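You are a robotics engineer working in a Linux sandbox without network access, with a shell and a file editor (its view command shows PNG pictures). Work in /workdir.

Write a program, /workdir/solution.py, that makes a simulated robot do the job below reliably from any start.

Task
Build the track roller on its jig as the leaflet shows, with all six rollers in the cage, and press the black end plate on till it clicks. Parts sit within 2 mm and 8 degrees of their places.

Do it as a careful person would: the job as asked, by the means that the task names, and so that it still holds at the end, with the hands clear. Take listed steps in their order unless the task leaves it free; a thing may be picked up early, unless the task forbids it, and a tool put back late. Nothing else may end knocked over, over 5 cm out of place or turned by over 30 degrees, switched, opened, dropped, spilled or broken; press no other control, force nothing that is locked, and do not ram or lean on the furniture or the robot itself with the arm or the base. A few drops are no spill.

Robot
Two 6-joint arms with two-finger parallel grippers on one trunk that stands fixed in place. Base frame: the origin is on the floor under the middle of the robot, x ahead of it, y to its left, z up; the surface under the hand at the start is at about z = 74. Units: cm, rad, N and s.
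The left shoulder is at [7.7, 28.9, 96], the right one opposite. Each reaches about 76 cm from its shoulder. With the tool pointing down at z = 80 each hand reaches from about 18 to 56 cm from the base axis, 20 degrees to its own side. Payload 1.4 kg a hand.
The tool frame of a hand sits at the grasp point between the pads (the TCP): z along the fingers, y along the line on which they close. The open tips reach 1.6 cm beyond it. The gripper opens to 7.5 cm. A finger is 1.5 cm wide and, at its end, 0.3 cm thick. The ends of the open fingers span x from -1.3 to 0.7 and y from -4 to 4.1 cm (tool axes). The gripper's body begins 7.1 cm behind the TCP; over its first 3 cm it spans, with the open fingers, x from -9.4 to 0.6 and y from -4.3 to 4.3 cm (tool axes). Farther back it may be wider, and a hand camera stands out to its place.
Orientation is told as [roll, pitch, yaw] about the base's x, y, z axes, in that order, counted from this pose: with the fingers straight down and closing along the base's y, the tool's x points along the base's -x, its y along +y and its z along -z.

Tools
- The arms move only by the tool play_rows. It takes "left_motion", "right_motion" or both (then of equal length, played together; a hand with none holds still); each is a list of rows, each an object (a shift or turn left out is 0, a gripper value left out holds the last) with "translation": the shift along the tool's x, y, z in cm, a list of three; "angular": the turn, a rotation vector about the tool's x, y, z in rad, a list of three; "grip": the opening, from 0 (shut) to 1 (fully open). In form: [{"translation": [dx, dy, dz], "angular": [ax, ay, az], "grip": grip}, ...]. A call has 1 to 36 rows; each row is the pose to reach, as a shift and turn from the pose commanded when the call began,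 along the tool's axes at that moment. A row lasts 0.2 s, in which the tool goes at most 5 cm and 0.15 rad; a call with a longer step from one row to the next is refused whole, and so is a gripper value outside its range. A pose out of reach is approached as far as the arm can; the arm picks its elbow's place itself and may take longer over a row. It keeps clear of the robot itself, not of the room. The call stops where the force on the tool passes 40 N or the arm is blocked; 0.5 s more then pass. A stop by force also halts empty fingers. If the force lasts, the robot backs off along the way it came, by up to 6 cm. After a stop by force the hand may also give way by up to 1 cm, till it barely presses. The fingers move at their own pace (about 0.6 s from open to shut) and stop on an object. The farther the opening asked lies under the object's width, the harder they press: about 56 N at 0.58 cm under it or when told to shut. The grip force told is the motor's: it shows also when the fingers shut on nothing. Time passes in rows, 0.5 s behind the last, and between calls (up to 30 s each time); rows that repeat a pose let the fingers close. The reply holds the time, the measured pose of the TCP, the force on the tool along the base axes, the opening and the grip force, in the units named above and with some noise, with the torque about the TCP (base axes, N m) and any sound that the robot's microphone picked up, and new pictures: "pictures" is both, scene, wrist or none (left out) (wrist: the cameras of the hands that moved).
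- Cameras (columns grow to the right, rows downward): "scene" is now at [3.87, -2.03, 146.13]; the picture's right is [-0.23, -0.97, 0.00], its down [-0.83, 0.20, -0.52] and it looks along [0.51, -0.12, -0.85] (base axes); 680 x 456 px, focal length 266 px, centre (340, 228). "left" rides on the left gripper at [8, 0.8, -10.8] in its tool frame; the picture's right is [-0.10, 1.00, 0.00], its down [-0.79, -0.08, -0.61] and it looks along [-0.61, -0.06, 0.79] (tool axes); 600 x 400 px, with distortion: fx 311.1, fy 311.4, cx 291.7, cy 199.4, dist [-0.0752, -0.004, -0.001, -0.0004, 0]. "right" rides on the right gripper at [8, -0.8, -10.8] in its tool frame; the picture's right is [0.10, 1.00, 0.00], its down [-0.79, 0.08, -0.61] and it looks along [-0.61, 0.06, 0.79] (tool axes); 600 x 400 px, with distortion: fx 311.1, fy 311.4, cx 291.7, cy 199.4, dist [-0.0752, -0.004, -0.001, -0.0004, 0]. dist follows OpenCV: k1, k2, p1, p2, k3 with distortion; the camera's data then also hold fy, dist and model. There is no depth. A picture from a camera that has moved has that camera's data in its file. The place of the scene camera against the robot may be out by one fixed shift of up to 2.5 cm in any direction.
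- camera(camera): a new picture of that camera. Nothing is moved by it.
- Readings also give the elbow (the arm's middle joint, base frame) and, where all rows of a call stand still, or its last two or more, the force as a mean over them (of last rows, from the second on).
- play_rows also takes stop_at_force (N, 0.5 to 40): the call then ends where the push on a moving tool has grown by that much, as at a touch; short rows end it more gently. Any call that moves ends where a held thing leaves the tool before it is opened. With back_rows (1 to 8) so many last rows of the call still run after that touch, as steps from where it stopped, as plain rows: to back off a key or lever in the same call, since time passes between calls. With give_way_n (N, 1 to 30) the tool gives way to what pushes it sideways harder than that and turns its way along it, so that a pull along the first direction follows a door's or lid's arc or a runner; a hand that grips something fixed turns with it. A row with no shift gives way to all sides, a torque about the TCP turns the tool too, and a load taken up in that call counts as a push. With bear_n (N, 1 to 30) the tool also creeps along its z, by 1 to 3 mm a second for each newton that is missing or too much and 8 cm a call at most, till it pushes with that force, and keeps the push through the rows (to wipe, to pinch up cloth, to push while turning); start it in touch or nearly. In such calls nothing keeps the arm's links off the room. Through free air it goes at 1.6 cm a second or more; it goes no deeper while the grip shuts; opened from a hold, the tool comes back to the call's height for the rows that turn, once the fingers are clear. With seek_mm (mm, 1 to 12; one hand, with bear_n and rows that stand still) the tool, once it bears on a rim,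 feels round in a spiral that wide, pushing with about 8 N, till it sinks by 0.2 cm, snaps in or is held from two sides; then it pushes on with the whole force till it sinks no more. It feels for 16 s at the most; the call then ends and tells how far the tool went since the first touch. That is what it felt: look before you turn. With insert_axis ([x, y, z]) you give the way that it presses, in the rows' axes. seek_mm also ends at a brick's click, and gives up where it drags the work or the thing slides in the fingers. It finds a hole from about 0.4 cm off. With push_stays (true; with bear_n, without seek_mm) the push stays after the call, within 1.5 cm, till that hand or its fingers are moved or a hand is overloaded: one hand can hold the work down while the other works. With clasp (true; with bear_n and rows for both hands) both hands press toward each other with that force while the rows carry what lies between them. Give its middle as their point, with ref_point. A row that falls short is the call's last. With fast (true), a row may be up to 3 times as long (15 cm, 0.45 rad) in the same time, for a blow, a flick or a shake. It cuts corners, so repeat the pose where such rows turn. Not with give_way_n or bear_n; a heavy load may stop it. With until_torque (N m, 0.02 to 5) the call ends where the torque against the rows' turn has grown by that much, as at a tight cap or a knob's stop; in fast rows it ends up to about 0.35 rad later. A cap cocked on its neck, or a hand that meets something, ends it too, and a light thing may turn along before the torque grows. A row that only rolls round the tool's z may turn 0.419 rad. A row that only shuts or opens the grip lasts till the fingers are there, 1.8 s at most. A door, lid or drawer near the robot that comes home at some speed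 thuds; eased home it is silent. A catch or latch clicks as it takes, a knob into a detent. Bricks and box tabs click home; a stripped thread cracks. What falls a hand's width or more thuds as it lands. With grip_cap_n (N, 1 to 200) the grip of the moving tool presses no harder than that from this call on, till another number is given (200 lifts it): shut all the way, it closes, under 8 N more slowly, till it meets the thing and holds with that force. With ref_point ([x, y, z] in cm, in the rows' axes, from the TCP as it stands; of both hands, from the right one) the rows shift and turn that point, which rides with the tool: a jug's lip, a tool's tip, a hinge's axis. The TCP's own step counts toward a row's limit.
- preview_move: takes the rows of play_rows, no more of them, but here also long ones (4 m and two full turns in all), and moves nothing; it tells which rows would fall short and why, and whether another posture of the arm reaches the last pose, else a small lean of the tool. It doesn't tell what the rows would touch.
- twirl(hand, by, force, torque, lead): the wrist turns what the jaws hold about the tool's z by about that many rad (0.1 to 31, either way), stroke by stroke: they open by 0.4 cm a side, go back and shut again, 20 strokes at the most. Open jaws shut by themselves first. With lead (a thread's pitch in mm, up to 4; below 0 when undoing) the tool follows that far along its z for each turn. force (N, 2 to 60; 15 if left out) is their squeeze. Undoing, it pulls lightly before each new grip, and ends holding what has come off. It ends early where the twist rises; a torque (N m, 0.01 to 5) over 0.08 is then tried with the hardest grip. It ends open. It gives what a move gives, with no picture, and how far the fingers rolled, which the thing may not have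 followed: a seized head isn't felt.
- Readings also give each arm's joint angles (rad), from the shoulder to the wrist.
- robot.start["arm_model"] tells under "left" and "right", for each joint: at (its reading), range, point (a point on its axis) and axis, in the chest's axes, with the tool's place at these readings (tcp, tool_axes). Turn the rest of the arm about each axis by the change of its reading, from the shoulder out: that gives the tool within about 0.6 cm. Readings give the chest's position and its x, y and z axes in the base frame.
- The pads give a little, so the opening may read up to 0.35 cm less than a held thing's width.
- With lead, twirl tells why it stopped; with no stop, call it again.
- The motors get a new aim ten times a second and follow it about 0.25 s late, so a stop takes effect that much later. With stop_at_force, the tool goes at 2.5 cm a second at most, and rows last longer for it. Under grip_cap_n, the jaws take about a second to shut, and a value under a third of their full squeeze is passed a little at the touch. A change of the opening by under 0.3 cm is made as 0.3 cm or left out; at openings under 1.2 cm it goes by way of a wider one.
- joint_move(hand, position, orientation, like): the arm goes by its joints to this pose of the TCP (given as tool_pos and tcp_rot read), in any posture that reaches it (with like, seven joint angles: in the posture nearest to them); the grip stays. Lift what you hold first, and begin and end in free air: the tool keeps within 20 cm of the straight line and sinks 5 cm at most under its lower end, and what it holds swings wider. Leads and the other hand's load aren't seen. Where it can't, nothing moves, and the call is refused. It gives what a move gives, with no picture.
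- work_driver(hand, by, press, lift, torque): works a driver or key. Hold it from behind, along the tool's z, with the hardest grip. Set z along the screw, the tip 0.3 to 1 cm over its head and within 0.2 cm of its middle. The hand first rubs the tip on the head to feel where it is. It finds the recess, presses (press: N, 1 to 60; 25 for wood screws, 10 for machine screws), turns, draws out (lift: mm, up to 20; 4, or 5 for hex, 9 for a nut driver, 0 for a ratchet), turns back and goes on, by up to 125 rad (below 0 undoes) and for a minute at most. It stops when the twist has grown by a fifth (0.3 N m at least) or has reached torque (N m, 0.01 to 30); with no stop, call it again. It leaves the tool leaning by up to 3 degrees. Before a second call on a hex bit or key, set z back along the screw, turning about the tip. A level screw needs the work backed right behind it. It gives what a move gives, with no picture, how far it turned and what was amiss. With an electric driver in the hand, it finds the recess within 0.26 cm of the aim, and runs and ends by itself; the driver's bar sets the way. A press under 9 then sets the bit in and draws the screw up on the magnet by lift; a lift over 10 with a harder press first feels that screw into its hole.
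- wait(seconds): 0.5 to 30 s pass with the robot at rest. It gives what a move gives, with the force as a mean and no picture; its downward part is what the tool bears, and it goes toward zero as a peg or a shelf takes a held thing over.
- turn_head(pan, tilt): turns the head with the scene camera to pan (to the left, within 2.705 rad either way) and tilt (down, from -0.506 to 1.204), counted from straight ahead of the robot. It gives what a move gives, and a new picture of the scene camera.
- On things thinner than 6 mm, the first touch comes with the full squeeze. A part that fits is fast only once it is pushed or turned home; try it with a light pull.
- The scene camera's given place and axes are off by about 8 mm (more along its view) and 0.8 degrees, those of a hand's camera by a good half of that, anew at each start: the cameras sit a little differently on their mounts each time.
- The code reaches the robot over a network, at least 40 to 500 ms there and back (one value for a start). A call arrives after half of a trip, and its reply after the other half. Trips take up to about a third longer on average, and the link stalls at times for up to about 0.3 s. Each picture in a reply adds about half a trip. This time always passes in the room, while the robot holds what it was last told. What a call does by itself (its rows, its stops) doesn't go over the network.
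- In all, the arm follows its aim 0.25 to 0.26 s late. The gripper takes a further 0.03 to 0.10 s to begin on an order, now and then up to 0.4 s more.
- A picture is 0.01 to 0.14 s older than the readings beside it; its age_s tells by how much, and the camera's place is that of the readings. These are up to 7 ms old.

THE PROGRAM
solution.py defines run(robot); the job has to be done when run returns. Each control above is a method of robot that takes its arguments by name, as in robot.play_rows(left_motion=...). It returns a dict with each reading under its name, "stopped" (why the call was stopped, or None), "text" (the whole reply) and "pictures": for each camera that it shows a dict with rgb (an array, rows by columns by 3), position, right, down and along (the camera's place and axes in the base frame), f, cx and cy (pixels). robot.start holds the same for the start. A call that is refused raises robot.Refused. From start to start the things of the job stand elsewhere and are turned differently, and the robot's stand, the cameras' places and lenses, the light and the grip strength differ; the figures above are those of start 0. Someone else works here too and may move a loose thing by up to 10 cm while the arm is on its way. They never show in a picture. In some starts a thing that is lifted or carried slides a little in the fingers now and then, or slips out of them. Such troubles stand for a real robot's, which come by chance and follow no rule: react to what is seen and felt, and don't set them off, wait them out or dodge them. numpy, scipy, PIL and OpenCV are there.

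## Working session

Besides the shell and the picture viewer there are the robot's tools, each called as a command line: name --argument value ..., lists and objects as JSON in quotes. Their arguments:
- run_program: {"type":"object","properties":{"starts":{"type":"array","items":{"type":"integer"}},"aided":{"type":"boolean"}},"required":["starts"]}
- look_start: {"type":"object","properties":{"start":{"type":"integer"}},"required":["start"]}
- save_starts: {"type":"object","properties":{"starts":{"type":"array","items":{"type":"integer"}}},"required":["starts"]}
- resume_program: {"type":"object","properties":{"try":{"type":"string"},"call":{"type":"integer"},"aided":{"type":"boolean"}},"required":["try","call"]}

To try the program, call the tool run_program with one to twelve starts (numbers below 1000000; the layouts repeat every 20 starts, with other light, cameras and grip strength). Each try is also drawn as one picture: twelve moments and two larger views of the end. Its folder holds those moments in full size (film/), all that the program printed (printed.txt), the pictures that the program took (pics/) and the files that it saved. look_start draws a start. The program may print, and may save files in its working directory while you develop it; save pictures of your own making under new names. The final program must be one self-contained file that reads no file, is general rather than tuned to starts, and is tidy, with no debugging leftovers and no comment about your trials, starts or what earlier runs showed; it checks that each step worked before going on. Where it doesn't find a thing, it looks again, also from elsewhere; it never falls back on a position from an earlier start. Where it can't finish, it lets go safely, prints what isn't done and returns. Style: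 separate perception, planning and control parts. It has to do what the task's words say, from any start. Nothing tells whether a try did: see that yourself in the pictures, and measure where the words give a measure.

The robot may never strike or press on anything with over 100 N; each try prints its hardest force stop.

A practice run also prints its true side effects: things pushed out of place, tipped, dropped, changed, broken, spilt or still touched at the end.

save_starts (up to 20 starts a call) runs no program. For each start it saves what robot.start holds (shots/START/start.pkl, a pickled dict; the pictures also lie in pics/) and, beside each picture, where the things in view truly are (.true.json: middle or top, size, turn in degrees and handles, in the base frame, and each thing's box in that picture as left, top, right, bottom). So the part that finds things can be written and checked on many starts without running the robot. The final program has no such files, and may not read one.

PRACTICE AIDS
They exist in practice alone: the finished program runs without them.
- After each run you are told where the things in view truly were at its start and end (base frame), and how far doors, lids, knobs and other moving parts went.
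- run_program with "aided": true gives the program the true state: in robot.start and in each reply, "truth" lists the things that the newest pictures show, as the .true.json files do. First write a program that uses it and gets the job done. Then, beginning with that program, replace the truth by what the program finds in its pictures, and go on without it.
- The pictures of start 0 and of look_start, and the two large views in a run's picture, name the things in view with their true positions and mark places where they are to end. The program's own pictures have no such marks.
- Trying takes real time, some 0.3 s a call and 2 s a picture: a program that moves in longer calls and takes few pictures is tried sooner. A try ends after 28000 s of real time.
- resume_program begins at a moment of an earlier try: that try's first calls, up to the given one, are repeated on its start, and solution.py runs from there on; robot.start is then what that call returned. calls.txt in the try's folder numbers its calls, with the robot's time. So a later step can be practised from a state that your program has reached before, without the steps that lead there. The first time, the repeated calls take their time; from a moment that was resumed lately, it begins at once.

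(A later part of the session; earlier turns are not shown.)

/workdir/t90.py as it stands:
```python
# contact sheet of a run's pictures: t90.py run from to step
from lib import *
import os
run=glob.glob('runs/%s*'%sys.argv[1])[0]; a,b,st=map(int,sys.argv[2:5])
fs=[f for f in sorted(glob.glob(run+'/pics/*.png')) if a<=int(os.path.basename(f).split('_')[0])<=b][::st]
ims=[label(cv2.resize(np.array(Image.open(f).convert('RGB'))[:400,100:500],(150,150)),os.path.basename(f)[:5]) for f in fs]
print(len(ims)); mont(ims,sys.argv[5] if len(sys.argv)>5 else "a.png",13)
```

View /workdir/b.png

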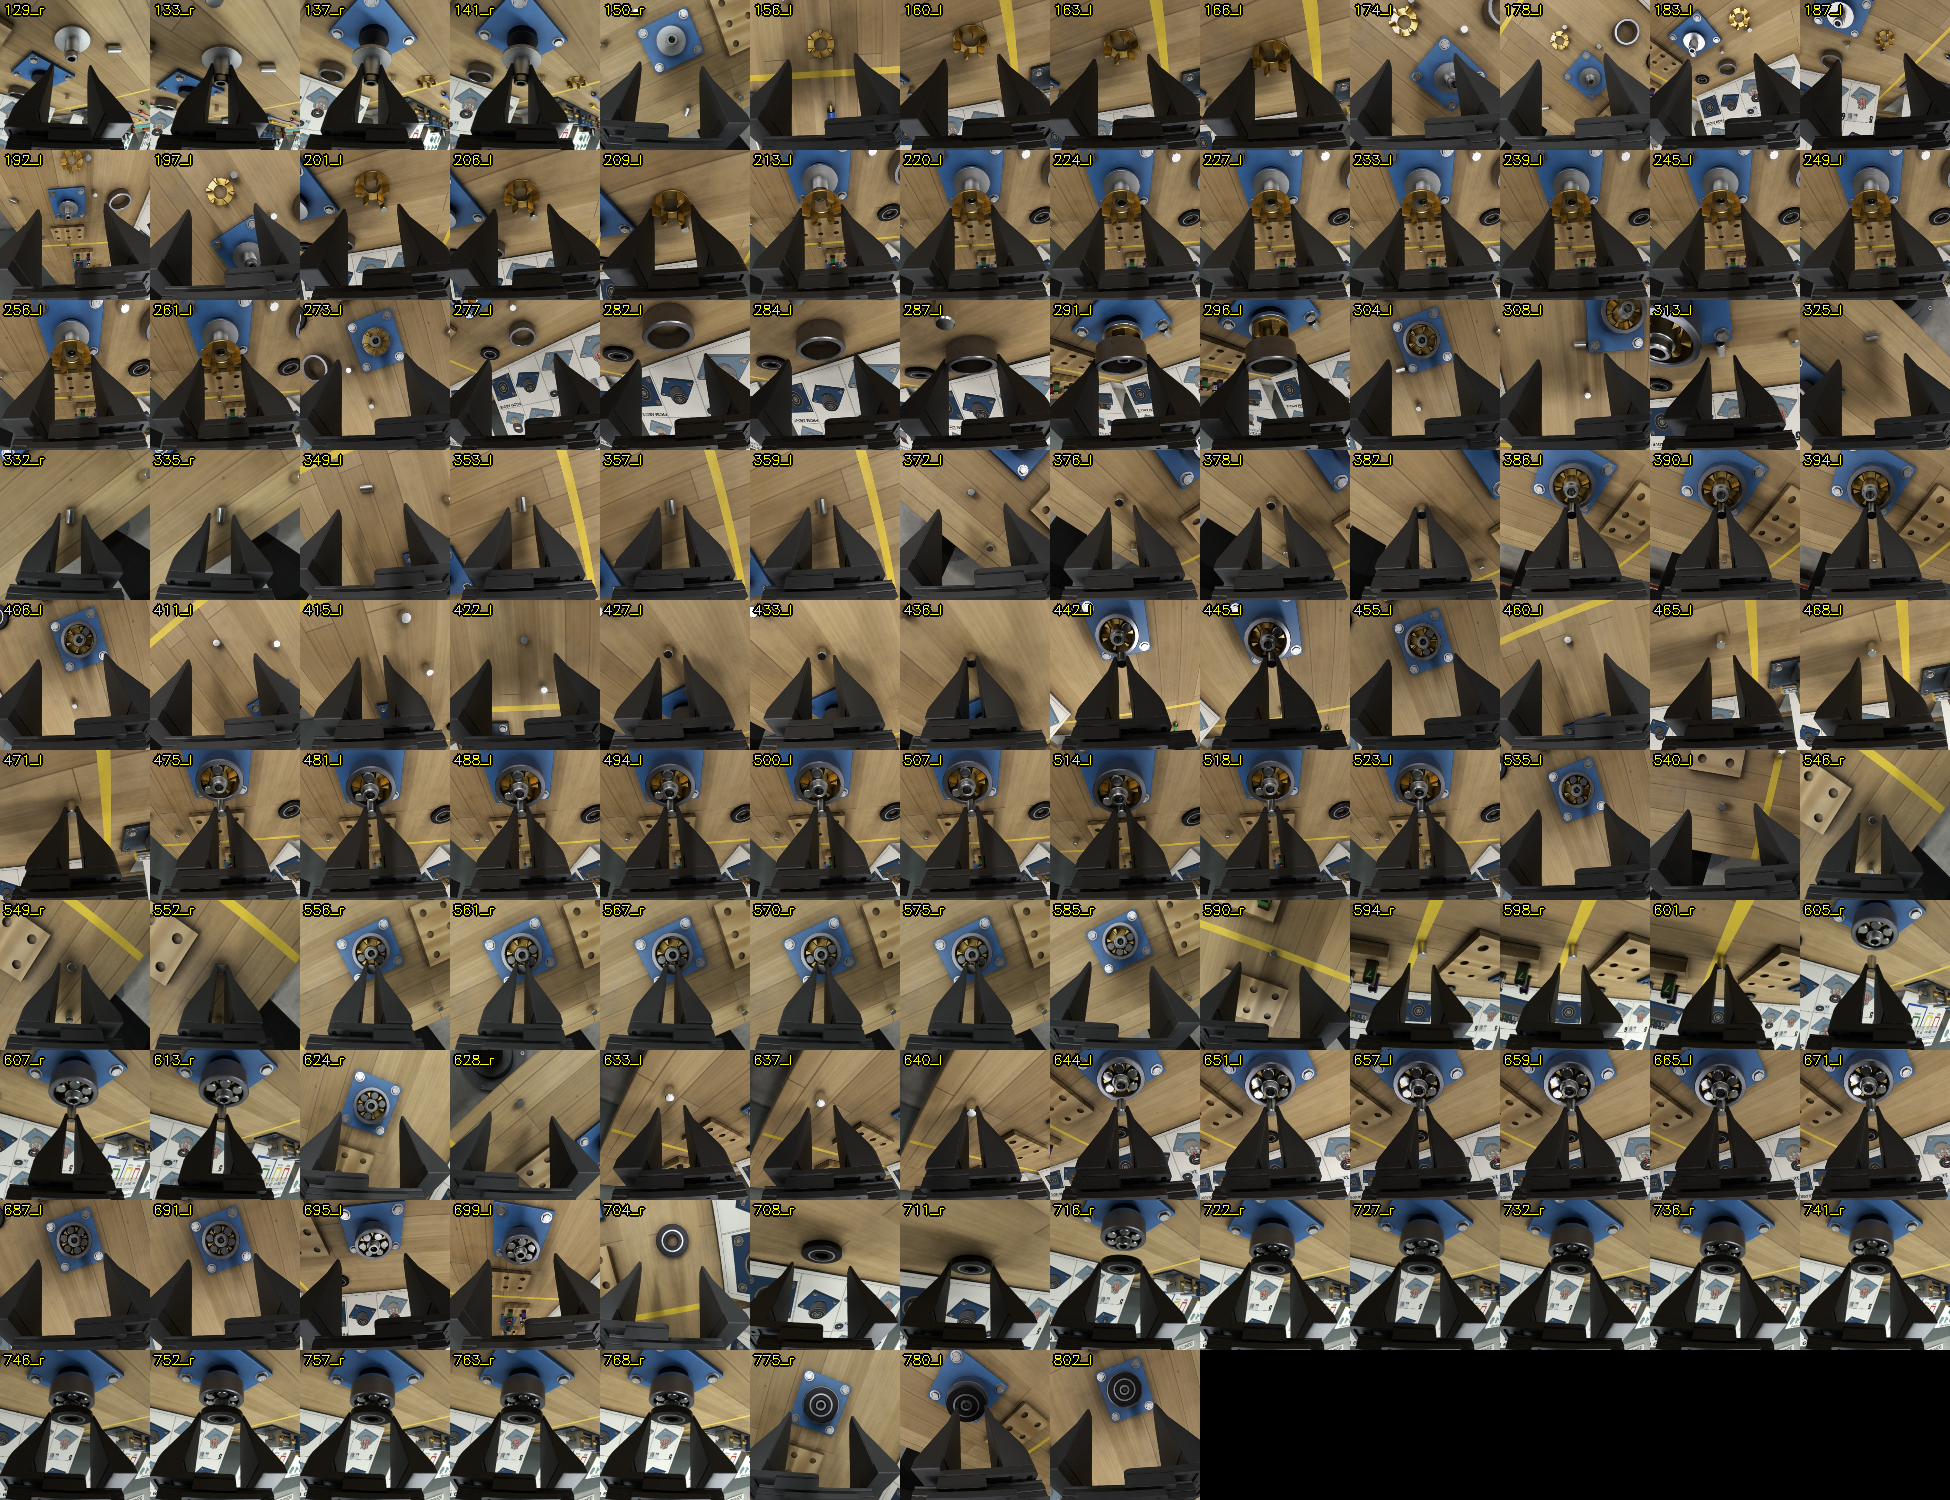

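View /workdir/c.png

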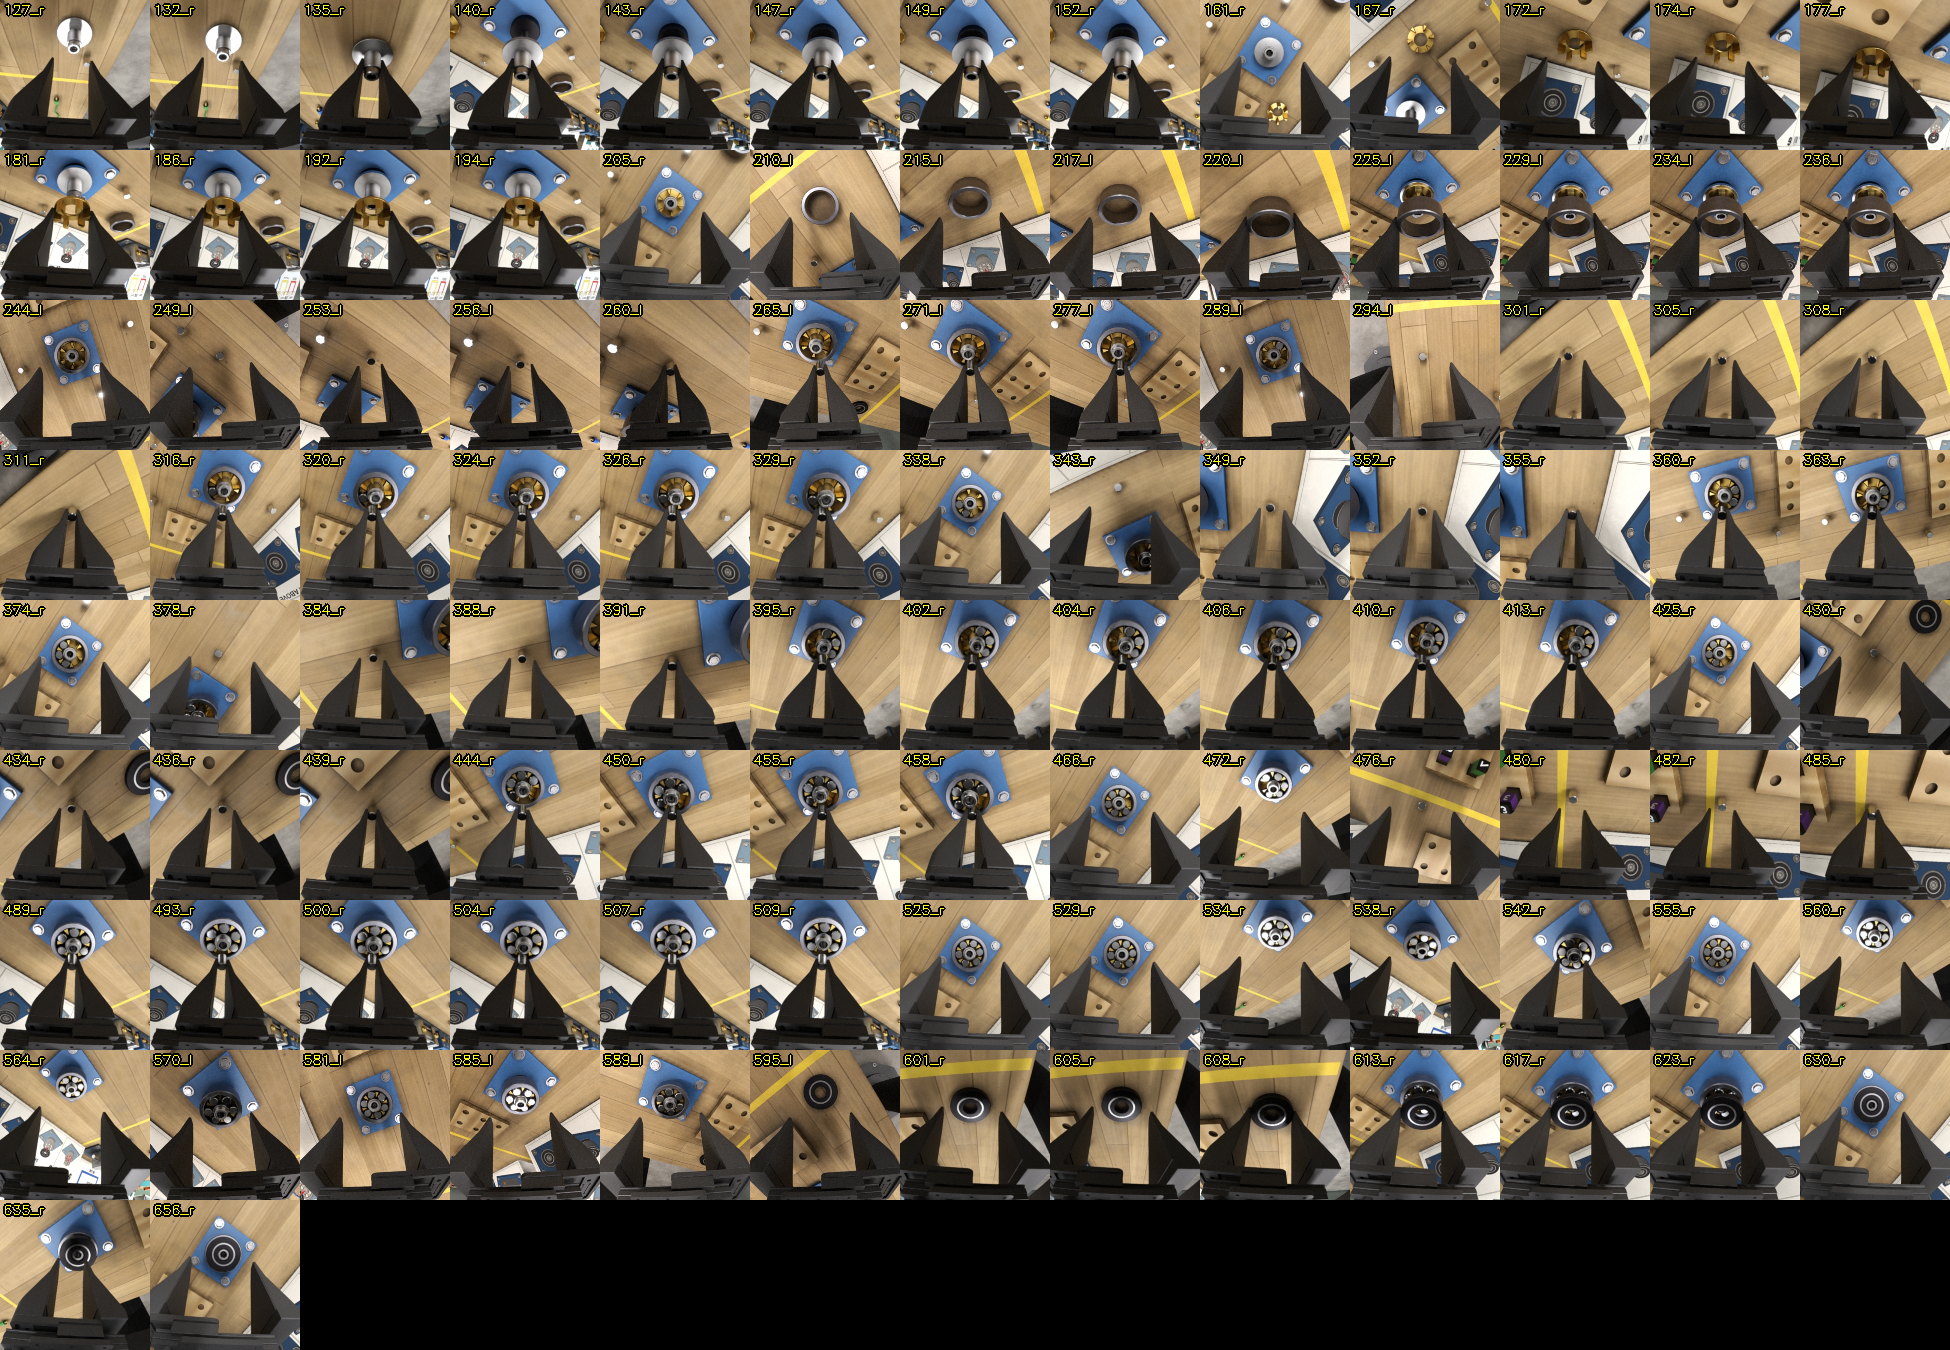

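```bash
cd /workdir; python t90.py 054_start2412 100 900 1 a.png; python t90.py 054_start2417 100 900 1 b.png
```

```text
111
106
```

View /workdir/a.png

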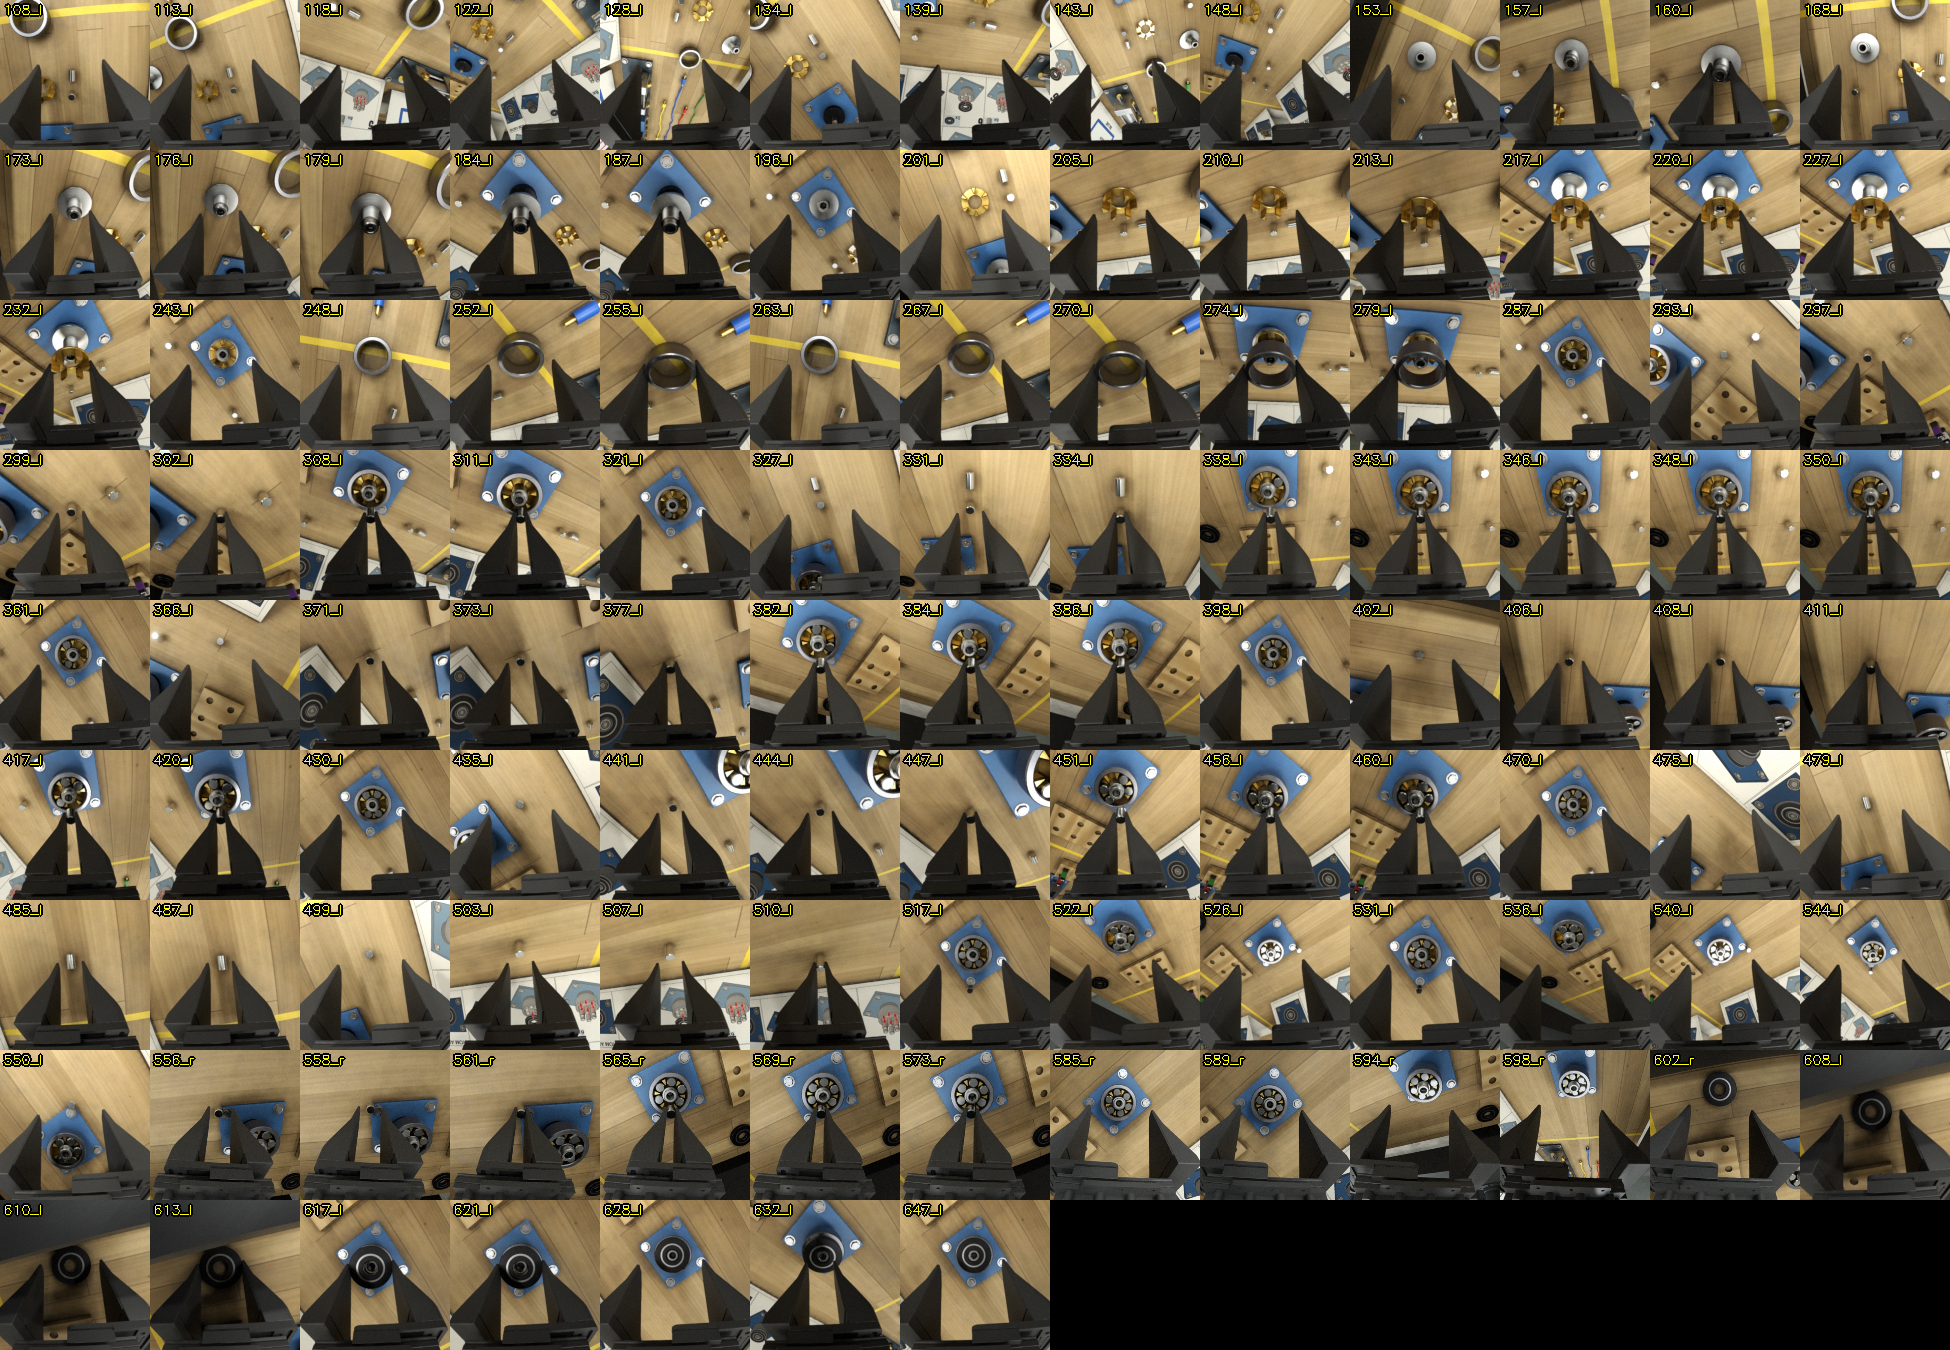

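View /workdir/b.png

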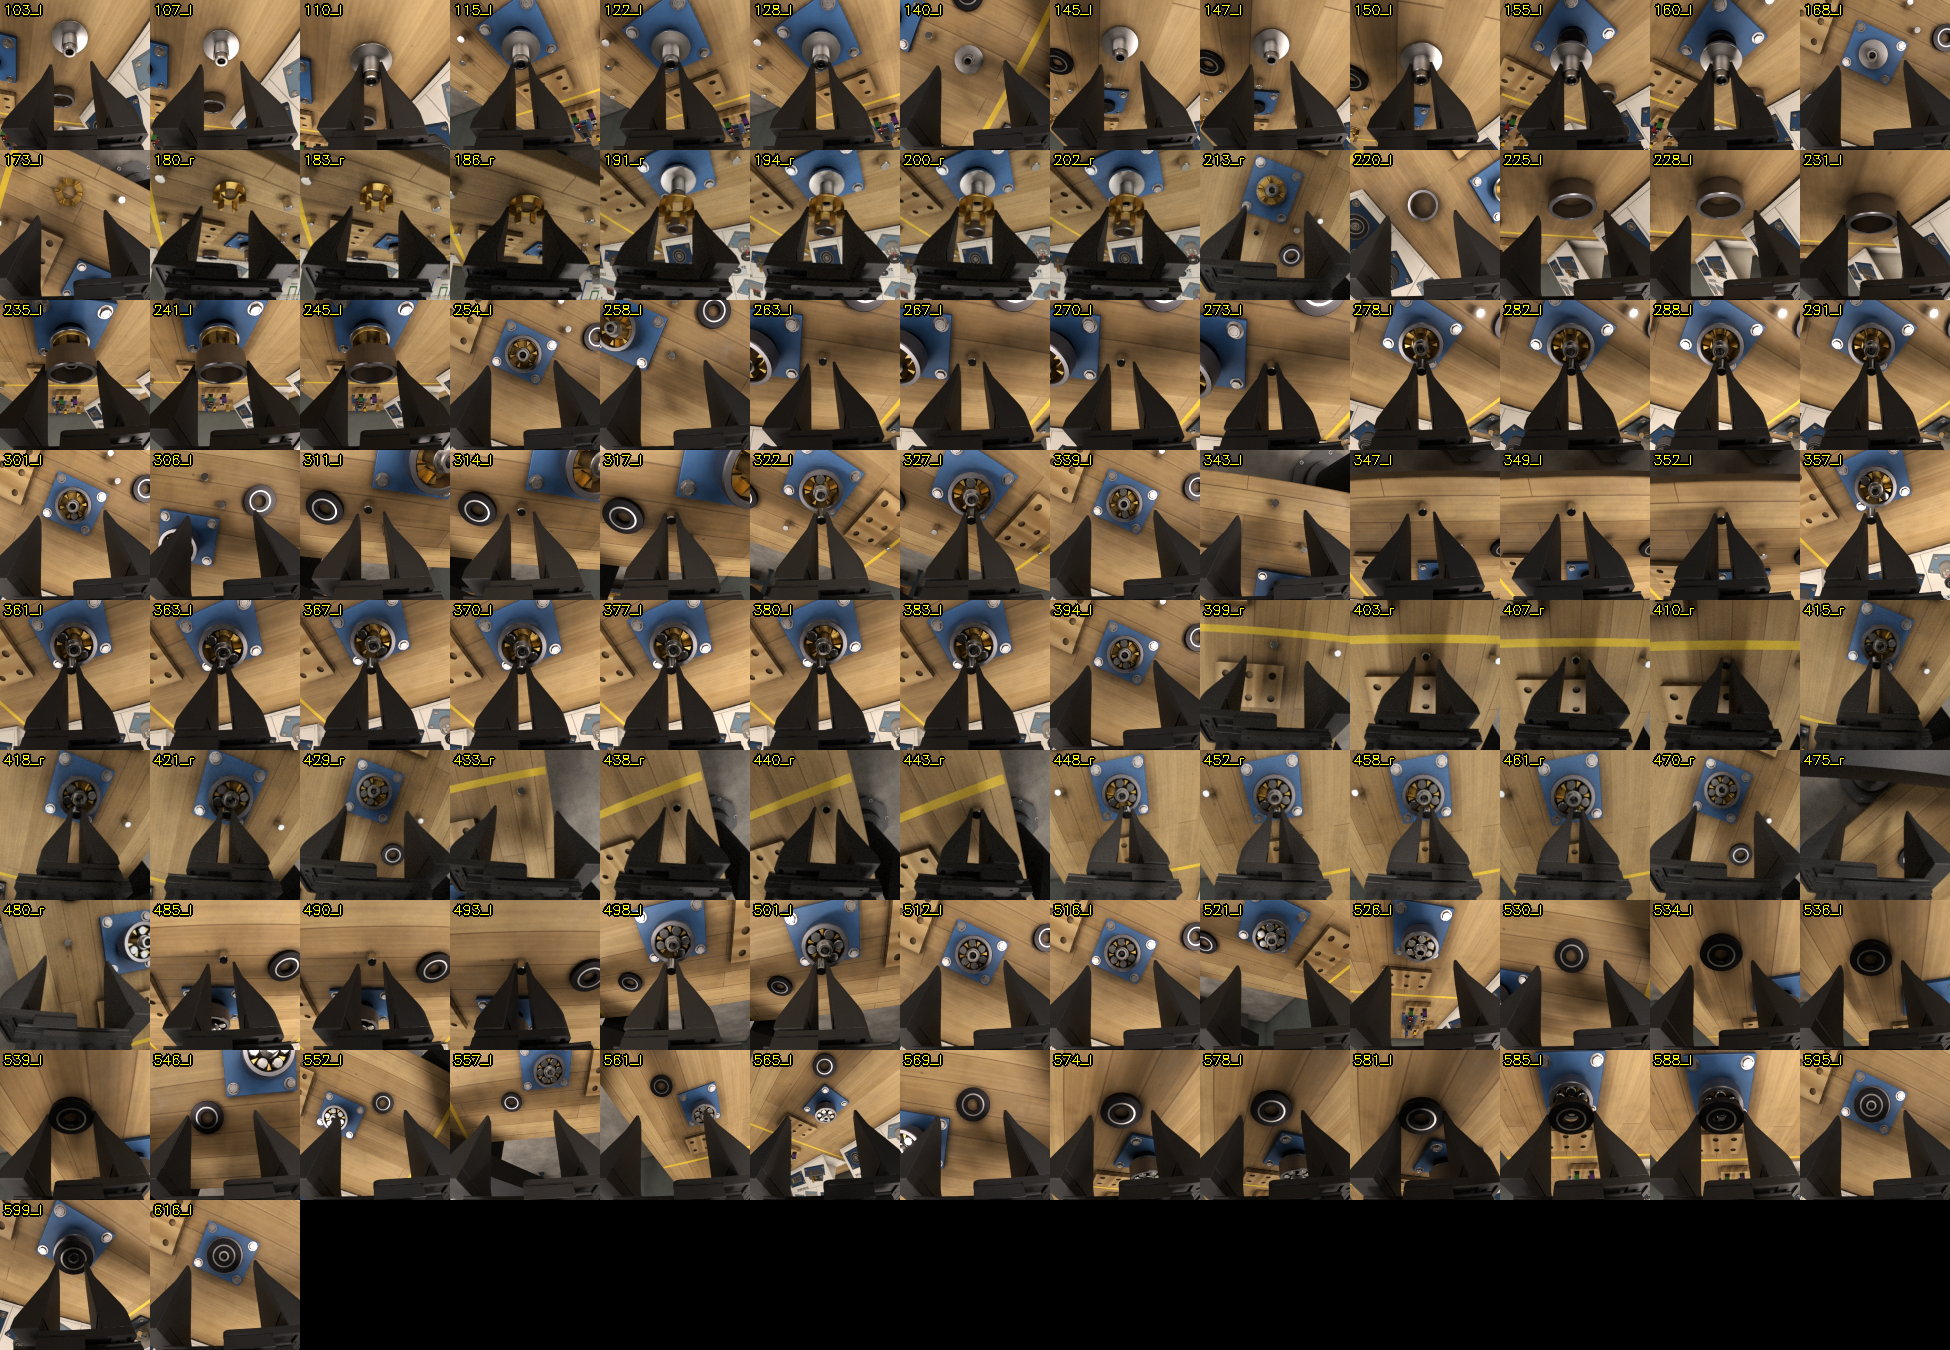

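run_program --starts '[2502,2504,2507,2508,2510,2511,2515,2516]'

```text
start 2502: the program ran to its end; ended at 1470 s after 505 calls; force stops 0; side effects: none; picture: runs/055_start2502/film.png
truly, at the start (base frame, cm): flanged inner race middle [23.1, -4.2, 75.8], turned 9.0 degrees; brass cage middle [27.1, 9.2, 74.9], turned 0.0 degrees; steel tyre middle [43.6, 14.6, 75.2], turned -7.0 degrees; bearing roller middle [50.3, 5.2, 75.0], turned -9.0 degrees; bearing roller middle [46.6, -4.9, 75.0], turned 47.0 degrees; bearing roller middle [45.8, -12.5, 75.0], turned 32.0 degrees; bearing roller middle [38.8, 5.4, 74.6], turned -12.0 degrees; bearing roller middle [40.1, -20.6, 75.0], turned 65.0 degrees; bearing roller middle [44.1, -23.7, 75.0], turned 18.0 degrees; black end plate middle [44.7, 1.2, 74.4], turned -108.0 degrees; roller block middle [32.3, -15.0, 74.6], turned -90.0 degrees; green steel type middle [34.9, -30.3, 77.0], turned -90.0 degrees; purple steel type middle [39.7, -30.3, 77.0], turned -90.0 degrees; red steel type middle [34.9, -34.7, 77.0], turned 0.0 degrees; type block middle [37.3, -32.5, 75.1], turned -90.0 degrees; white steel type middle [39.7, -34.7, 77.0], turned -180.0 degrees
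truly, at the end (base frame, cm): flanged inner race middle [33.8, -1.5, 77.8], turned 30.0 degrees; brass cage middle [33.8, -1.5, 77.4], turned 30.0 degrees; steel tyre middle [33.8, -1.5, 77.7], turned -38.0 degrees; bearing roller middle [32.3, -2.3, 77.8], turned -21.0 degrees; bearing roller middle [35.2, -2.3, 77.8], turned 88.0 degrees; bearing roller middle [32.3, -0.7, 77.8], turned 72.0 degrees; bearing roller middle [35.3, -0.6, 77.8], turned 22.0 degrees; black end plate middle [33.8, -1.5, 79.3], turned -98.0 degrees; red hose plug middle [28.4, 46.9, 74.7], turned -180.0 degrees; green hose plug middle [23.9, 33.9, 74.7], turned -180.0 degrees; red steel type middle [34.9, -34.7, 77.0], turned 0.0 degrees; blue steel type middle [34.9, -61.3, 77.0], turned 0.0 degrees; yellow hose plug middle [37.4, 44.9, 74.7], turned -180.0 degrees; green steel type middle [34.9, -30.3, 77.0], turned -90.0 degrees; orange steel type middle [34.9, -65.7, 77.0], turned -90.0 degrees; white steel type middle [39.7, -34.7, 77.0], turned -180.0 degrees
The track roller is built.

start 2504: the program ran to its end; ended at 1489 s after 485 calls; force stops 0; side effects: none; picture: runs/055_start2504/film.png
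truly, at the start (base frame, cm): flanged inner race middle [44.1, -28.2, 75.8], turned -156.0 degrees; brass cage middle [42.4, 4.7, 74.9], turned 153.0 degrees; steel tyre middle [33.3, 3.5, 75.2], turned 74.0 degrees; bearing roller middle [51.2, -17.0, 75.0], turned 131.0 degrees; bearing roller middle [32.1, -27.2, 75.0], turned -135.0 degrees; bearing roller middle [50.4, -0.2, 75.0], turned 174.0 degrees; bearing roller middle [46.1, -20.5, 75.0], turned 173.0 degrees; bearing roller middle [24.6, 0.1, 75.0], turned -124.0 degrees; black end plate middle [45.3, -13.0, 74.4], turned -12.0 degrees; roller block middle [32.3, -20.0, 74.6], turned -90.0 degrees; green steel type middle [34.9, -35.3, 77.0], turned -90.0 degrees; purple steel type middle [39.7, -35.3, 77.0], turned -90.0 degrees; red steel type middle [34.9, -39.7, 77.0], turned 0.0 degrees; type block middle [37.3, -37.5, 75.1], turned -90.0 degrees; white steel type middle [39.7, -39.7, 77.0], turned -180.0 degrees; blue hose plug middle [32.9, 26.4, 74.7], turned -180.0 degrees
truly, at the end (base frame, cm): flanged inner race middle [33.8, -6.5, 77.8], turned -115.0 degrees; brass cage middle [33.8, -6.5, 77.4], turned 151.0 degrees; steel tyre middle [33.9, -6.5, 77.7], turned 58.0 degrees; bearing roller middle [33.9, -8.2, 77.8], turned 93.0 degrees; bearing roller middle [32.3, -5.7, 77.8], turned -9.0 degrees; bearing roller middle [33.8, -4.8, 77.8], turned -134.0 degrees; bearing roller middle [32.4, -7.4, 77.8], turned 173.0 degrees; bearing roller middle [35.3, -5.7, 77.8], turned -88.0 degrees; bearing roller middle [35.3, -7.3, 77.8], turned 130.0 degrees; black end plate middle [33.8, -6.5, 79.3], turned 7.0 degrees; red hose plug middle [28.4, 41.9, 74.7], turned -180.0 degrees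; red steel type middle [34.9, -39.7, 77.0], turned 0.0 degrees; green steel type middle [34.9, -35.3, 77.0], turned -90.0 degrees; white steel type middle [39.7, -39.7, 77.0], turned -180.0 degrees; type block middle [37.3, -37.5, 75.1], turned -90.0 degrees; green hose plug middle [23.9, 28.9, 74.7], turned -180.0 degrees
The track roller is built.

start 2507: the program ran to its end; ended at 1462 s after 536 calls; force stops 0; side effects: none; picture: runs/055_start2507/film.png
truly, at the start (base frame, cm): flanged inner race middle [30.6, 2.8, 75.8], turned -67.0 degrees; brass cage middle [32.7, 14.1, 74.9], turned -91.0 degrees; steel tyre middle [44.4, 26.5, 75.2], turned -64.0 degrees; bearing roller middle [37.6, 6.3, 75.8], turned -151.0 degrees; bearing roller middle [42.0, 2.2, 75.8], turned -124.0 degrees; bearing roller middle [23.6, 12.9, 75.0], turned -15.0 degrees; bearing roller middle [48.9, -17.1, 75.0], turned 110.0 degrees; bearing roller middle [44.1, 8.3, 75.0], turned 52.0 degrees; bearing roller middle [52.5, -0.2, 75.0], turned 156.0 degrees; black end plate middle [50.1, -7.3, 74.4], turned -59.0 degrees; roller block middle [37.3, -10.0, 74.6], turned -90.0 degrees; green steel type middle [39.9, -25.3, 77.0], turned -90.0 degrees; blue hose plug middle [37.9, 36.4, 74.7], turned -180.0 degrees; green hose plug middle [28.9, 38.9, 74.7], turned -180.0 degrees; red steel type middle [39.9, -29.7, 77.0], turned 0.0 degrees; purple steel type middle [44.7, -25.3, 77.0], turned -90.0 degrees
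truly, at the end (base frame, cm): flanged inner race middle [38.8, 3.5, 77.8], turned 163.0 degrees; brass cage middle [38.9, 3.5, 77.4], turned -89.0 degrees; steel tyre middle [38.9, 3.5, 77.7], turned -74.0 degrees; bearing roller middle [38.8, 5.2, 77.8], turned -84.0 degrees; bearing roller middle [40.3, 4.4, 77.8], turned 24.0 degrees; bearing roller middle [40.4, 2.7, 77.8], turned 35.0 degrees; bearing roller middle [37.4, 4.4, 77.8], turned 149.0 degrees; bearing roller middle [38.8, 1.8, 77.8], turned -48.0 degrees; bearing roller middle [37.4, 2.6, 77.8], turned -84.0 degrees; black end plate middle [38.8, 3.5, 79.3], turned 141.0 degrees; green hose plug middle [28.9, 38.9, 74.7], turned -180.0 degrees; red hose plug middle [33.4, 51.9, 74.7], turned -180.0 degrees; blue steel type middle [39.9, -56.3, 77.0], turned 0.0 degrees; blue hose plug middle [37.9, 36.4, 74.7], turned -180.0 degrees; orange steel type middle [39.9, -60.7, 77.0], turned -90.0 degrees; yellow hose plug middle [42.4, 49.9, 74.7], turned -180.0 degrees
The track roller is built.

start 2508: the program ran to its end; ended at 1250 s after 469 calls; force stops 0; side effects: none; picture: runs/055_start2508/film.png
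truly, at the start (base frame, cm): flanged inner race middle [46.5, 6.4, 75.8], turned 95.0 degrees; brass cage middle [26.0, -10.4, 74.9], turned 97.0 degrees; steel tyre middle [39.4, 17.4, 75.2], turned 73.0 degrees; bearing roller middle [35.9, -13.4, 74.6], turned -180.0 degrees; bearing roller middle [21.6, -3.5, 75.0], turned 96.0 degrees; bearing roller middle [49.5, -7.6, 75.0], turned 97.0 degrees; bearing roller middle [25.8, -3.8, 75.0], turned -120.0 degrees; bearing roller middle [45.8, -23.9, 75.0], turned 104.0 degrees; bearing roller middle [56.2, -11.5, 75.0], turned -179.0 degrees; black end plate middle [25.1, -23.2, 74.4], turned -53.0 degrees; red steel type middle [39.9, -39.7, 77.0], turned 0.0 degrees; green steel type middle [39.9, -35.3, 77.0], turned -90.0 degrees; white steel type middle [44.7, -39.7, 77.0], turned -180.0 degrees; type block middle [42.3, -37.5, 75.1], turned -90.0 degrees; blue hose plug middle [37.9, 26.4, 74.7], turned -180.0 degrees; green hose plug middle [28.9, 28.9, 74.7], turned -180.0 degrees
truly, at the end (base frame, cm): flanged inner race middle [38.8, -6.5, 77.8], turned 73.0 degrees; brass cage middle [38.8, -6.5, 77.4], turned 148.0 degrees; steel tyre middle [38.8, -6.5, 77.7], turned 42.0 degrees; bearing roller middle [40.2, -7.4, 77.8], turned 59.0 degrees; bearing roller middle [38.7, -8.2, 77.8], turned 94.0 degrees; bearing roller middle [38.9, -4.8, 77.8], turned -121.0 degrees; black end plate middle [38.8, -6.5, 79.3], turned -93.0 degrees; red hose plug middle [33.4, 41.9, 74.7], turned -180.0 degrees; red steel type middle [39.9, -39.7, 77.0], turned 0.0 degrees; green hose plug middle [28.9, 28.9, 74.7], turned -180.0 degrees; green steel type middle [39.9, -35.3, 77.0], turned -90.0 degrees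; white steel type middle [44.7, -39.7, 77.0], turned -180.0 degrees; yellow hose plug middle [42.4, 39.9, 74.7], turned -180.0 degrees; type block middle [42.3, -37.5, 75.1], turned -90.0 degrees; blue steel type middle [39.9, -66.3, 77.0], turned 0.0 degrees; purple steel type middle [44.7, -35.3, 77.0], turned -90.0 degrees
The track roller is built.

start 2510: the program ran to its end; ended at 1333 s after 521 calls; force stops 0; side effects: none; picture: runs/055_start2510/film.png
truly, at the start (base frame, cm): flanged inner race middle [56.7, 12.2, 75.8], turned 175.0 degrees; brass cage middle [30.5, 23.9, 74.9], turned -51.0 degrees; steel tyre middle [49.8, 21.0, 75.2], turned -103.0 degrees; bearing roller middle [26.3, 10.5, 75.0], turned -31.0 degrees; bearing roller middle [41.9, 27.3, 75.0], turned 70.0 degrees; bearing roller middle [46.5, 9.8, 75.8], turned 39.0 degrees; bearing roller middle [39.3, 5.2, 75.8], turned 36.0 degrees; bearing roller middle [35.1, 5.7, 75.0], turned 13.0 degrees; bearing roller middle [37.2, -18.0, 75.0], turned 86.0 degrees; black end plate middle [31.1, -2.8, 74.4], turned -139.0 degrees; roller block middle [42.3, -5.0, 74.6], turned -90.0 degrees; green steel type middle [44.9, -20.3, 77.0], turned -90.0 degrees; red steel type middle [44.9, -24.7, 77.0], turned 0.0 degrees; purple steel type middle [49.7, -20.3, 77.0], turned -90.0 degrees; type block middle [47.3, -22.5, 75.1], turned -90.0 degrees; white steel type middle [49.7, -24.7, 77.0], turned -180.0 degrees
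truly, at the end (base frame, cm): flanged inner race middle [43.8, 8.5, 77.8], turned 165.0 degrees; steel tyre middle [43.8, 8.6, 77.7], turned -73.0 degrees; black end plate middle [43.8, 8.5, 79.3], turned -29.0 degrees; green hose plug middle [33.9, 43.9, 74.7], turned -180.0 degrees; red hose plug middle [38.4, 56.9, 74.7], turned -180.0 degrees; blue steel type middle [44.9, -51.3, 77.0], turned 0.0 degrees; blue hose plug middle [42.9, 41.4, 74.7], turned -180.0 degrees; orange steel type middle [44.9, -55.7, 77.0], turned -90.0 degrees; type block middle [47.3, -53.5, 75.1], turned -90.0 degrees; yellow steel type middle [49.7, -51.3, 77.0], turned -90.0 degrees; yellow hose plug middle [47.4, 54.9, 74.7], turned -180.0 degrees; red steel type middle [44.9, -24.7, 77.0], turned 0.0 degrees; brass wedge middle [55.8, -43.0, 77.2], turned -90.0 degrees; green steel type middle [44.9, -20.3, 77.0], turned -90.0 degrees
The track roller is built.

start 2511: the program ran to its end; ended at 1210 s after 462 calls; force stops 0; side effects: none; picture: runs/055_start2511/film.png
truly, at the start (base frame, cm): flanged inner race middle [39.7, 21.0, 75.8], turned -175.0 degrees; brass cage middle [57.7, 30.2, 74.9], turned 154.0 degrees; steel tyre middle [48.7, 26.1, 75.2], turned 170.0 degrees; bearing roller middle [35.6, 6.7, 75.0], turned 14.0 degrees; bearing roller middle [44.2, 5.4, 75.8], turned -28.0 degrees; bearing roller middle [58.5, 18.0, 75.0], turned -153.0 degrees; bearing roller middle [34.1, 10.2, 75.0], turned -95.0 degrees; bearing roller middle [51.2, 15.7, 75.0], turned 144.0 degrees; bearing roller middle [52.9, 8.7, 75.0], turned -52.0 degrees; black end plate middle [53.6, 1.9, 74.4], turned 160.0 degrees; green hose plug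 middle [33.9, 43.9, 74.7], turned -180.0 degrees; red steel type middle [44.9, -24.7, 77.0], turned 0.0 degrees; blue hose plug middle [42.9, 41.4, 74.7], turned -180.0 degrees; orange steel type middle [44.9, -55.7, 77.0], turned -90.0 degrees; yellow steel type middle [49.7, -51.3, 77.0], turned -90.0 degrees; type block middle [47.3, -53.5, 75.1], turned -90.0 degrees
truly, at the end (base frame, cm): flanged inner race middle [43.8, 8.5, 77.8], turned 166.0 degrees; steel tyre middle [43.7, 8.5, 77.7], turned 144.0 degrees; black end plate middle [43.8, 8.5, 79.3], turned 159.0 degrees; green hose plug middle [33.9, 43.9, 74.7], turned -180.0 degrees; red hose plug middle [38.4, 56.9, 74.7], turned -180.0 degrees; blue steel type middle [44.9, -51.3, 77.0], turned 0.0 degrees; blue hose plug middle [42.9, 41.4, 74.7], turned -180.0 degrees; orange steel type middle [44.9, -55.7, 77.0], turned -90.0 degrees; type block middle [47.3, -53.5, 75.1], turned -90.0 degrees; yellow hose plug middle [47.4, 54.9, 74.7], turned -180.0 degrees; yellow steel type middle [49.7, -51.3, 77.0], turned -90.0 degrees; red steel type middle [44.9, -24.7, 77.0], turned 0.0 degrees
The track roller is built.

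start 2515: the program ran to its end; ended at 1496 s after 536 calls; force stops 0; side effects: none; picture: runs/055_start2515/film.png
truly, at the start (base frame, cm): flanged inner race middle [31.8, 4.1, 75.8], turned -149.0 degrees; brass cage middle [30.9, 35.7, 74.9], turned 47.0 degrees; steel tyre middle [46.5, 24.4, 75.2], turned 59.0 degrees; bearing roller middle [56.3, -3.5, 75.0], turned -5.0 degrees; bearing roller middle [32.6, -11.4, 75.0], turned -136.0 degrees; bearing roller middle [38.0, 1.7, 75.0], turned 34.0 degrees; bearing roller middle [51.6, 17.5, 75.0], turned 53.0 degrees; bearing roller middle [34.4, 11.1, 75.0], turned 114.0 degrees; bearing roller middle [55.2, 2.8, 75.0], turned -111.0 degrees; black end plate middle [54.4, 10.6, 74.4], turned -43.0 degrees; roller block middle [42.3, -5.0, 74.6], turned -90.0 degrees; green hose plug middle [33.9, 43.9, 74.7], turned -180.0 degrees; blue hose plug middle [42.9, 41.4, 74.7], turned -180.0 degrees; green steel type middle [44.9, -20.3, 77.0], turned -90.0 degrees; red steel type middle [44.9, -24.7, 77.0], turned 0.0 degrees; purple steel type middle [49.7, -20.3, 77.0], turned -90.0 degrees
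truly, at the end (base frame, cm): flanged inner race middle [43.8, 8.5, 77.8], turned -129.0 degrees; steel tyre middle [43.8, 8.5, 77.7], turned 39.0 degrees; black end plate middle [43.8, 8.5, 79.3], turned -53.0 degrees; green hose plug middle [33.9, 43.9, 74.7], turned -180.0 degrees; red hose plug middle [38.4, 56.9, 74.7], turned -180.0 degrees; blue hose plug middle [42.9, 41.4, 74.7], turned -180.0 degrees; blue steel type middle [44.9, -51.3, 77.0], turned 0.0 degrees; orange steel type middle [44.9, -55.7, 77.0], turned -90.0 degrees; yellow hose plug middle [47.4, 54.9, 74.7], turned -180.0 degrees; type block middle [47.3, -53.5, 75.1], turned -90.0 degrees; yellow steel type middle [49.7, -51.3, 77.0], turned -90.0 degrees; red steel type middle [44.9, -24.7, 77.0], turned 0.0 degrees
The track roller is built.

start 2516: the program ran to its end; ended at 1116 s after 434 calls; force stops 0; side effects: none; picture: runs/055_start2516/film.png
truly, at the start (base frame, cm): flanged inner race middle [50.9, -16.1, 75.8], turned 130.0 degrees; brass cage middle [34.2, 15.1, 74.9], turned 10.0 degrees; steel tyre middle [43.9, 13.0, 75.2], turned 124.0 degrees; bearing roller middle [53.3, -27.4, 75.0], turned -141.0 degrees; bearing roller middle [47.6, -2.0, 75.0], turned -66.0 degrees; bearing roller middle [51.9, -7.9, 75.0], turned -13.0 degrees; bearing roller middle [44.0, -21.6, 75.0], turned -65.0 degrees; bearing roller middle [29.0, -6.7, 75.0], turned -69.0 degrees; bearing roller middle [26.8, -10.6, 75.0], turned 87.0 degrees; black end plate middle [52.3, 4.1, 74.4], turned 165.0 degrees; red hose plug middle [33.4, 46.9, 74.7], turned -180.0 degrees; green steel type middle [39.9, -30.3, 77.0], turned -90.0 degrees; roller block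 middle [37.3, -15.0, 74.6], turned -90.0 degrees; green hose plug middle [28.9, 33.9, 74.7], turned -180.0 degrees; purple steel type middle [44.7, -30.3, 77.0], turned -90.0 degrees; red steel type middle [39.9, -34.7, 77.0], turned 0.0 degrees
truly, at the end (base frame, cm): flanged inner race middle [38.8, -1.5, 77.8], turned -121.0 degrees; steel tyre middle [38.8, -1.5, 77.7], turned 54.0 degrees; black end plate middle [38.8, -1.5, 79.3], turned 145.0 degrees; red hose plug middle [33.4, 46.9, 74.7], turned -180.0 degrees; green hose plug middle [28.9, 33.9, 74.7], turned -180.0 degrees; red steel type middle [39.9, -34.7, 77.0], turned 0.0 degrees; blue steel type middle [39.9, -61.3, 77.0], turned 0.0 degrees; yellow hose plug middle [42.4, 44.9, 74.7], turned -180.0 degrees; green steel type middle [39.9, -30.3, 77.0], turned -90.0 degrees; orange steel type middle [39.9, -65.7, 77.0], turned -90.0 degrees; blue hose plug middle [37.9, 31.4, 74.7], turned -180.0 degrees; white steel type middle [44.7, -34.7, 77.0], turned -180.0 degrees; yellow steel type middle [44.7, -61.3, 77.0], turned -90.0 degrees; type block middle [42.3, -32.5, 75.1], turned -90.0 degrees; type block middle [42.3, -63.5, 75.1], turned -90.0 degrees; purple steel type middle [44.7, -30.3, 77.0], turned -90.0 degrees
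The track roller is built.
```

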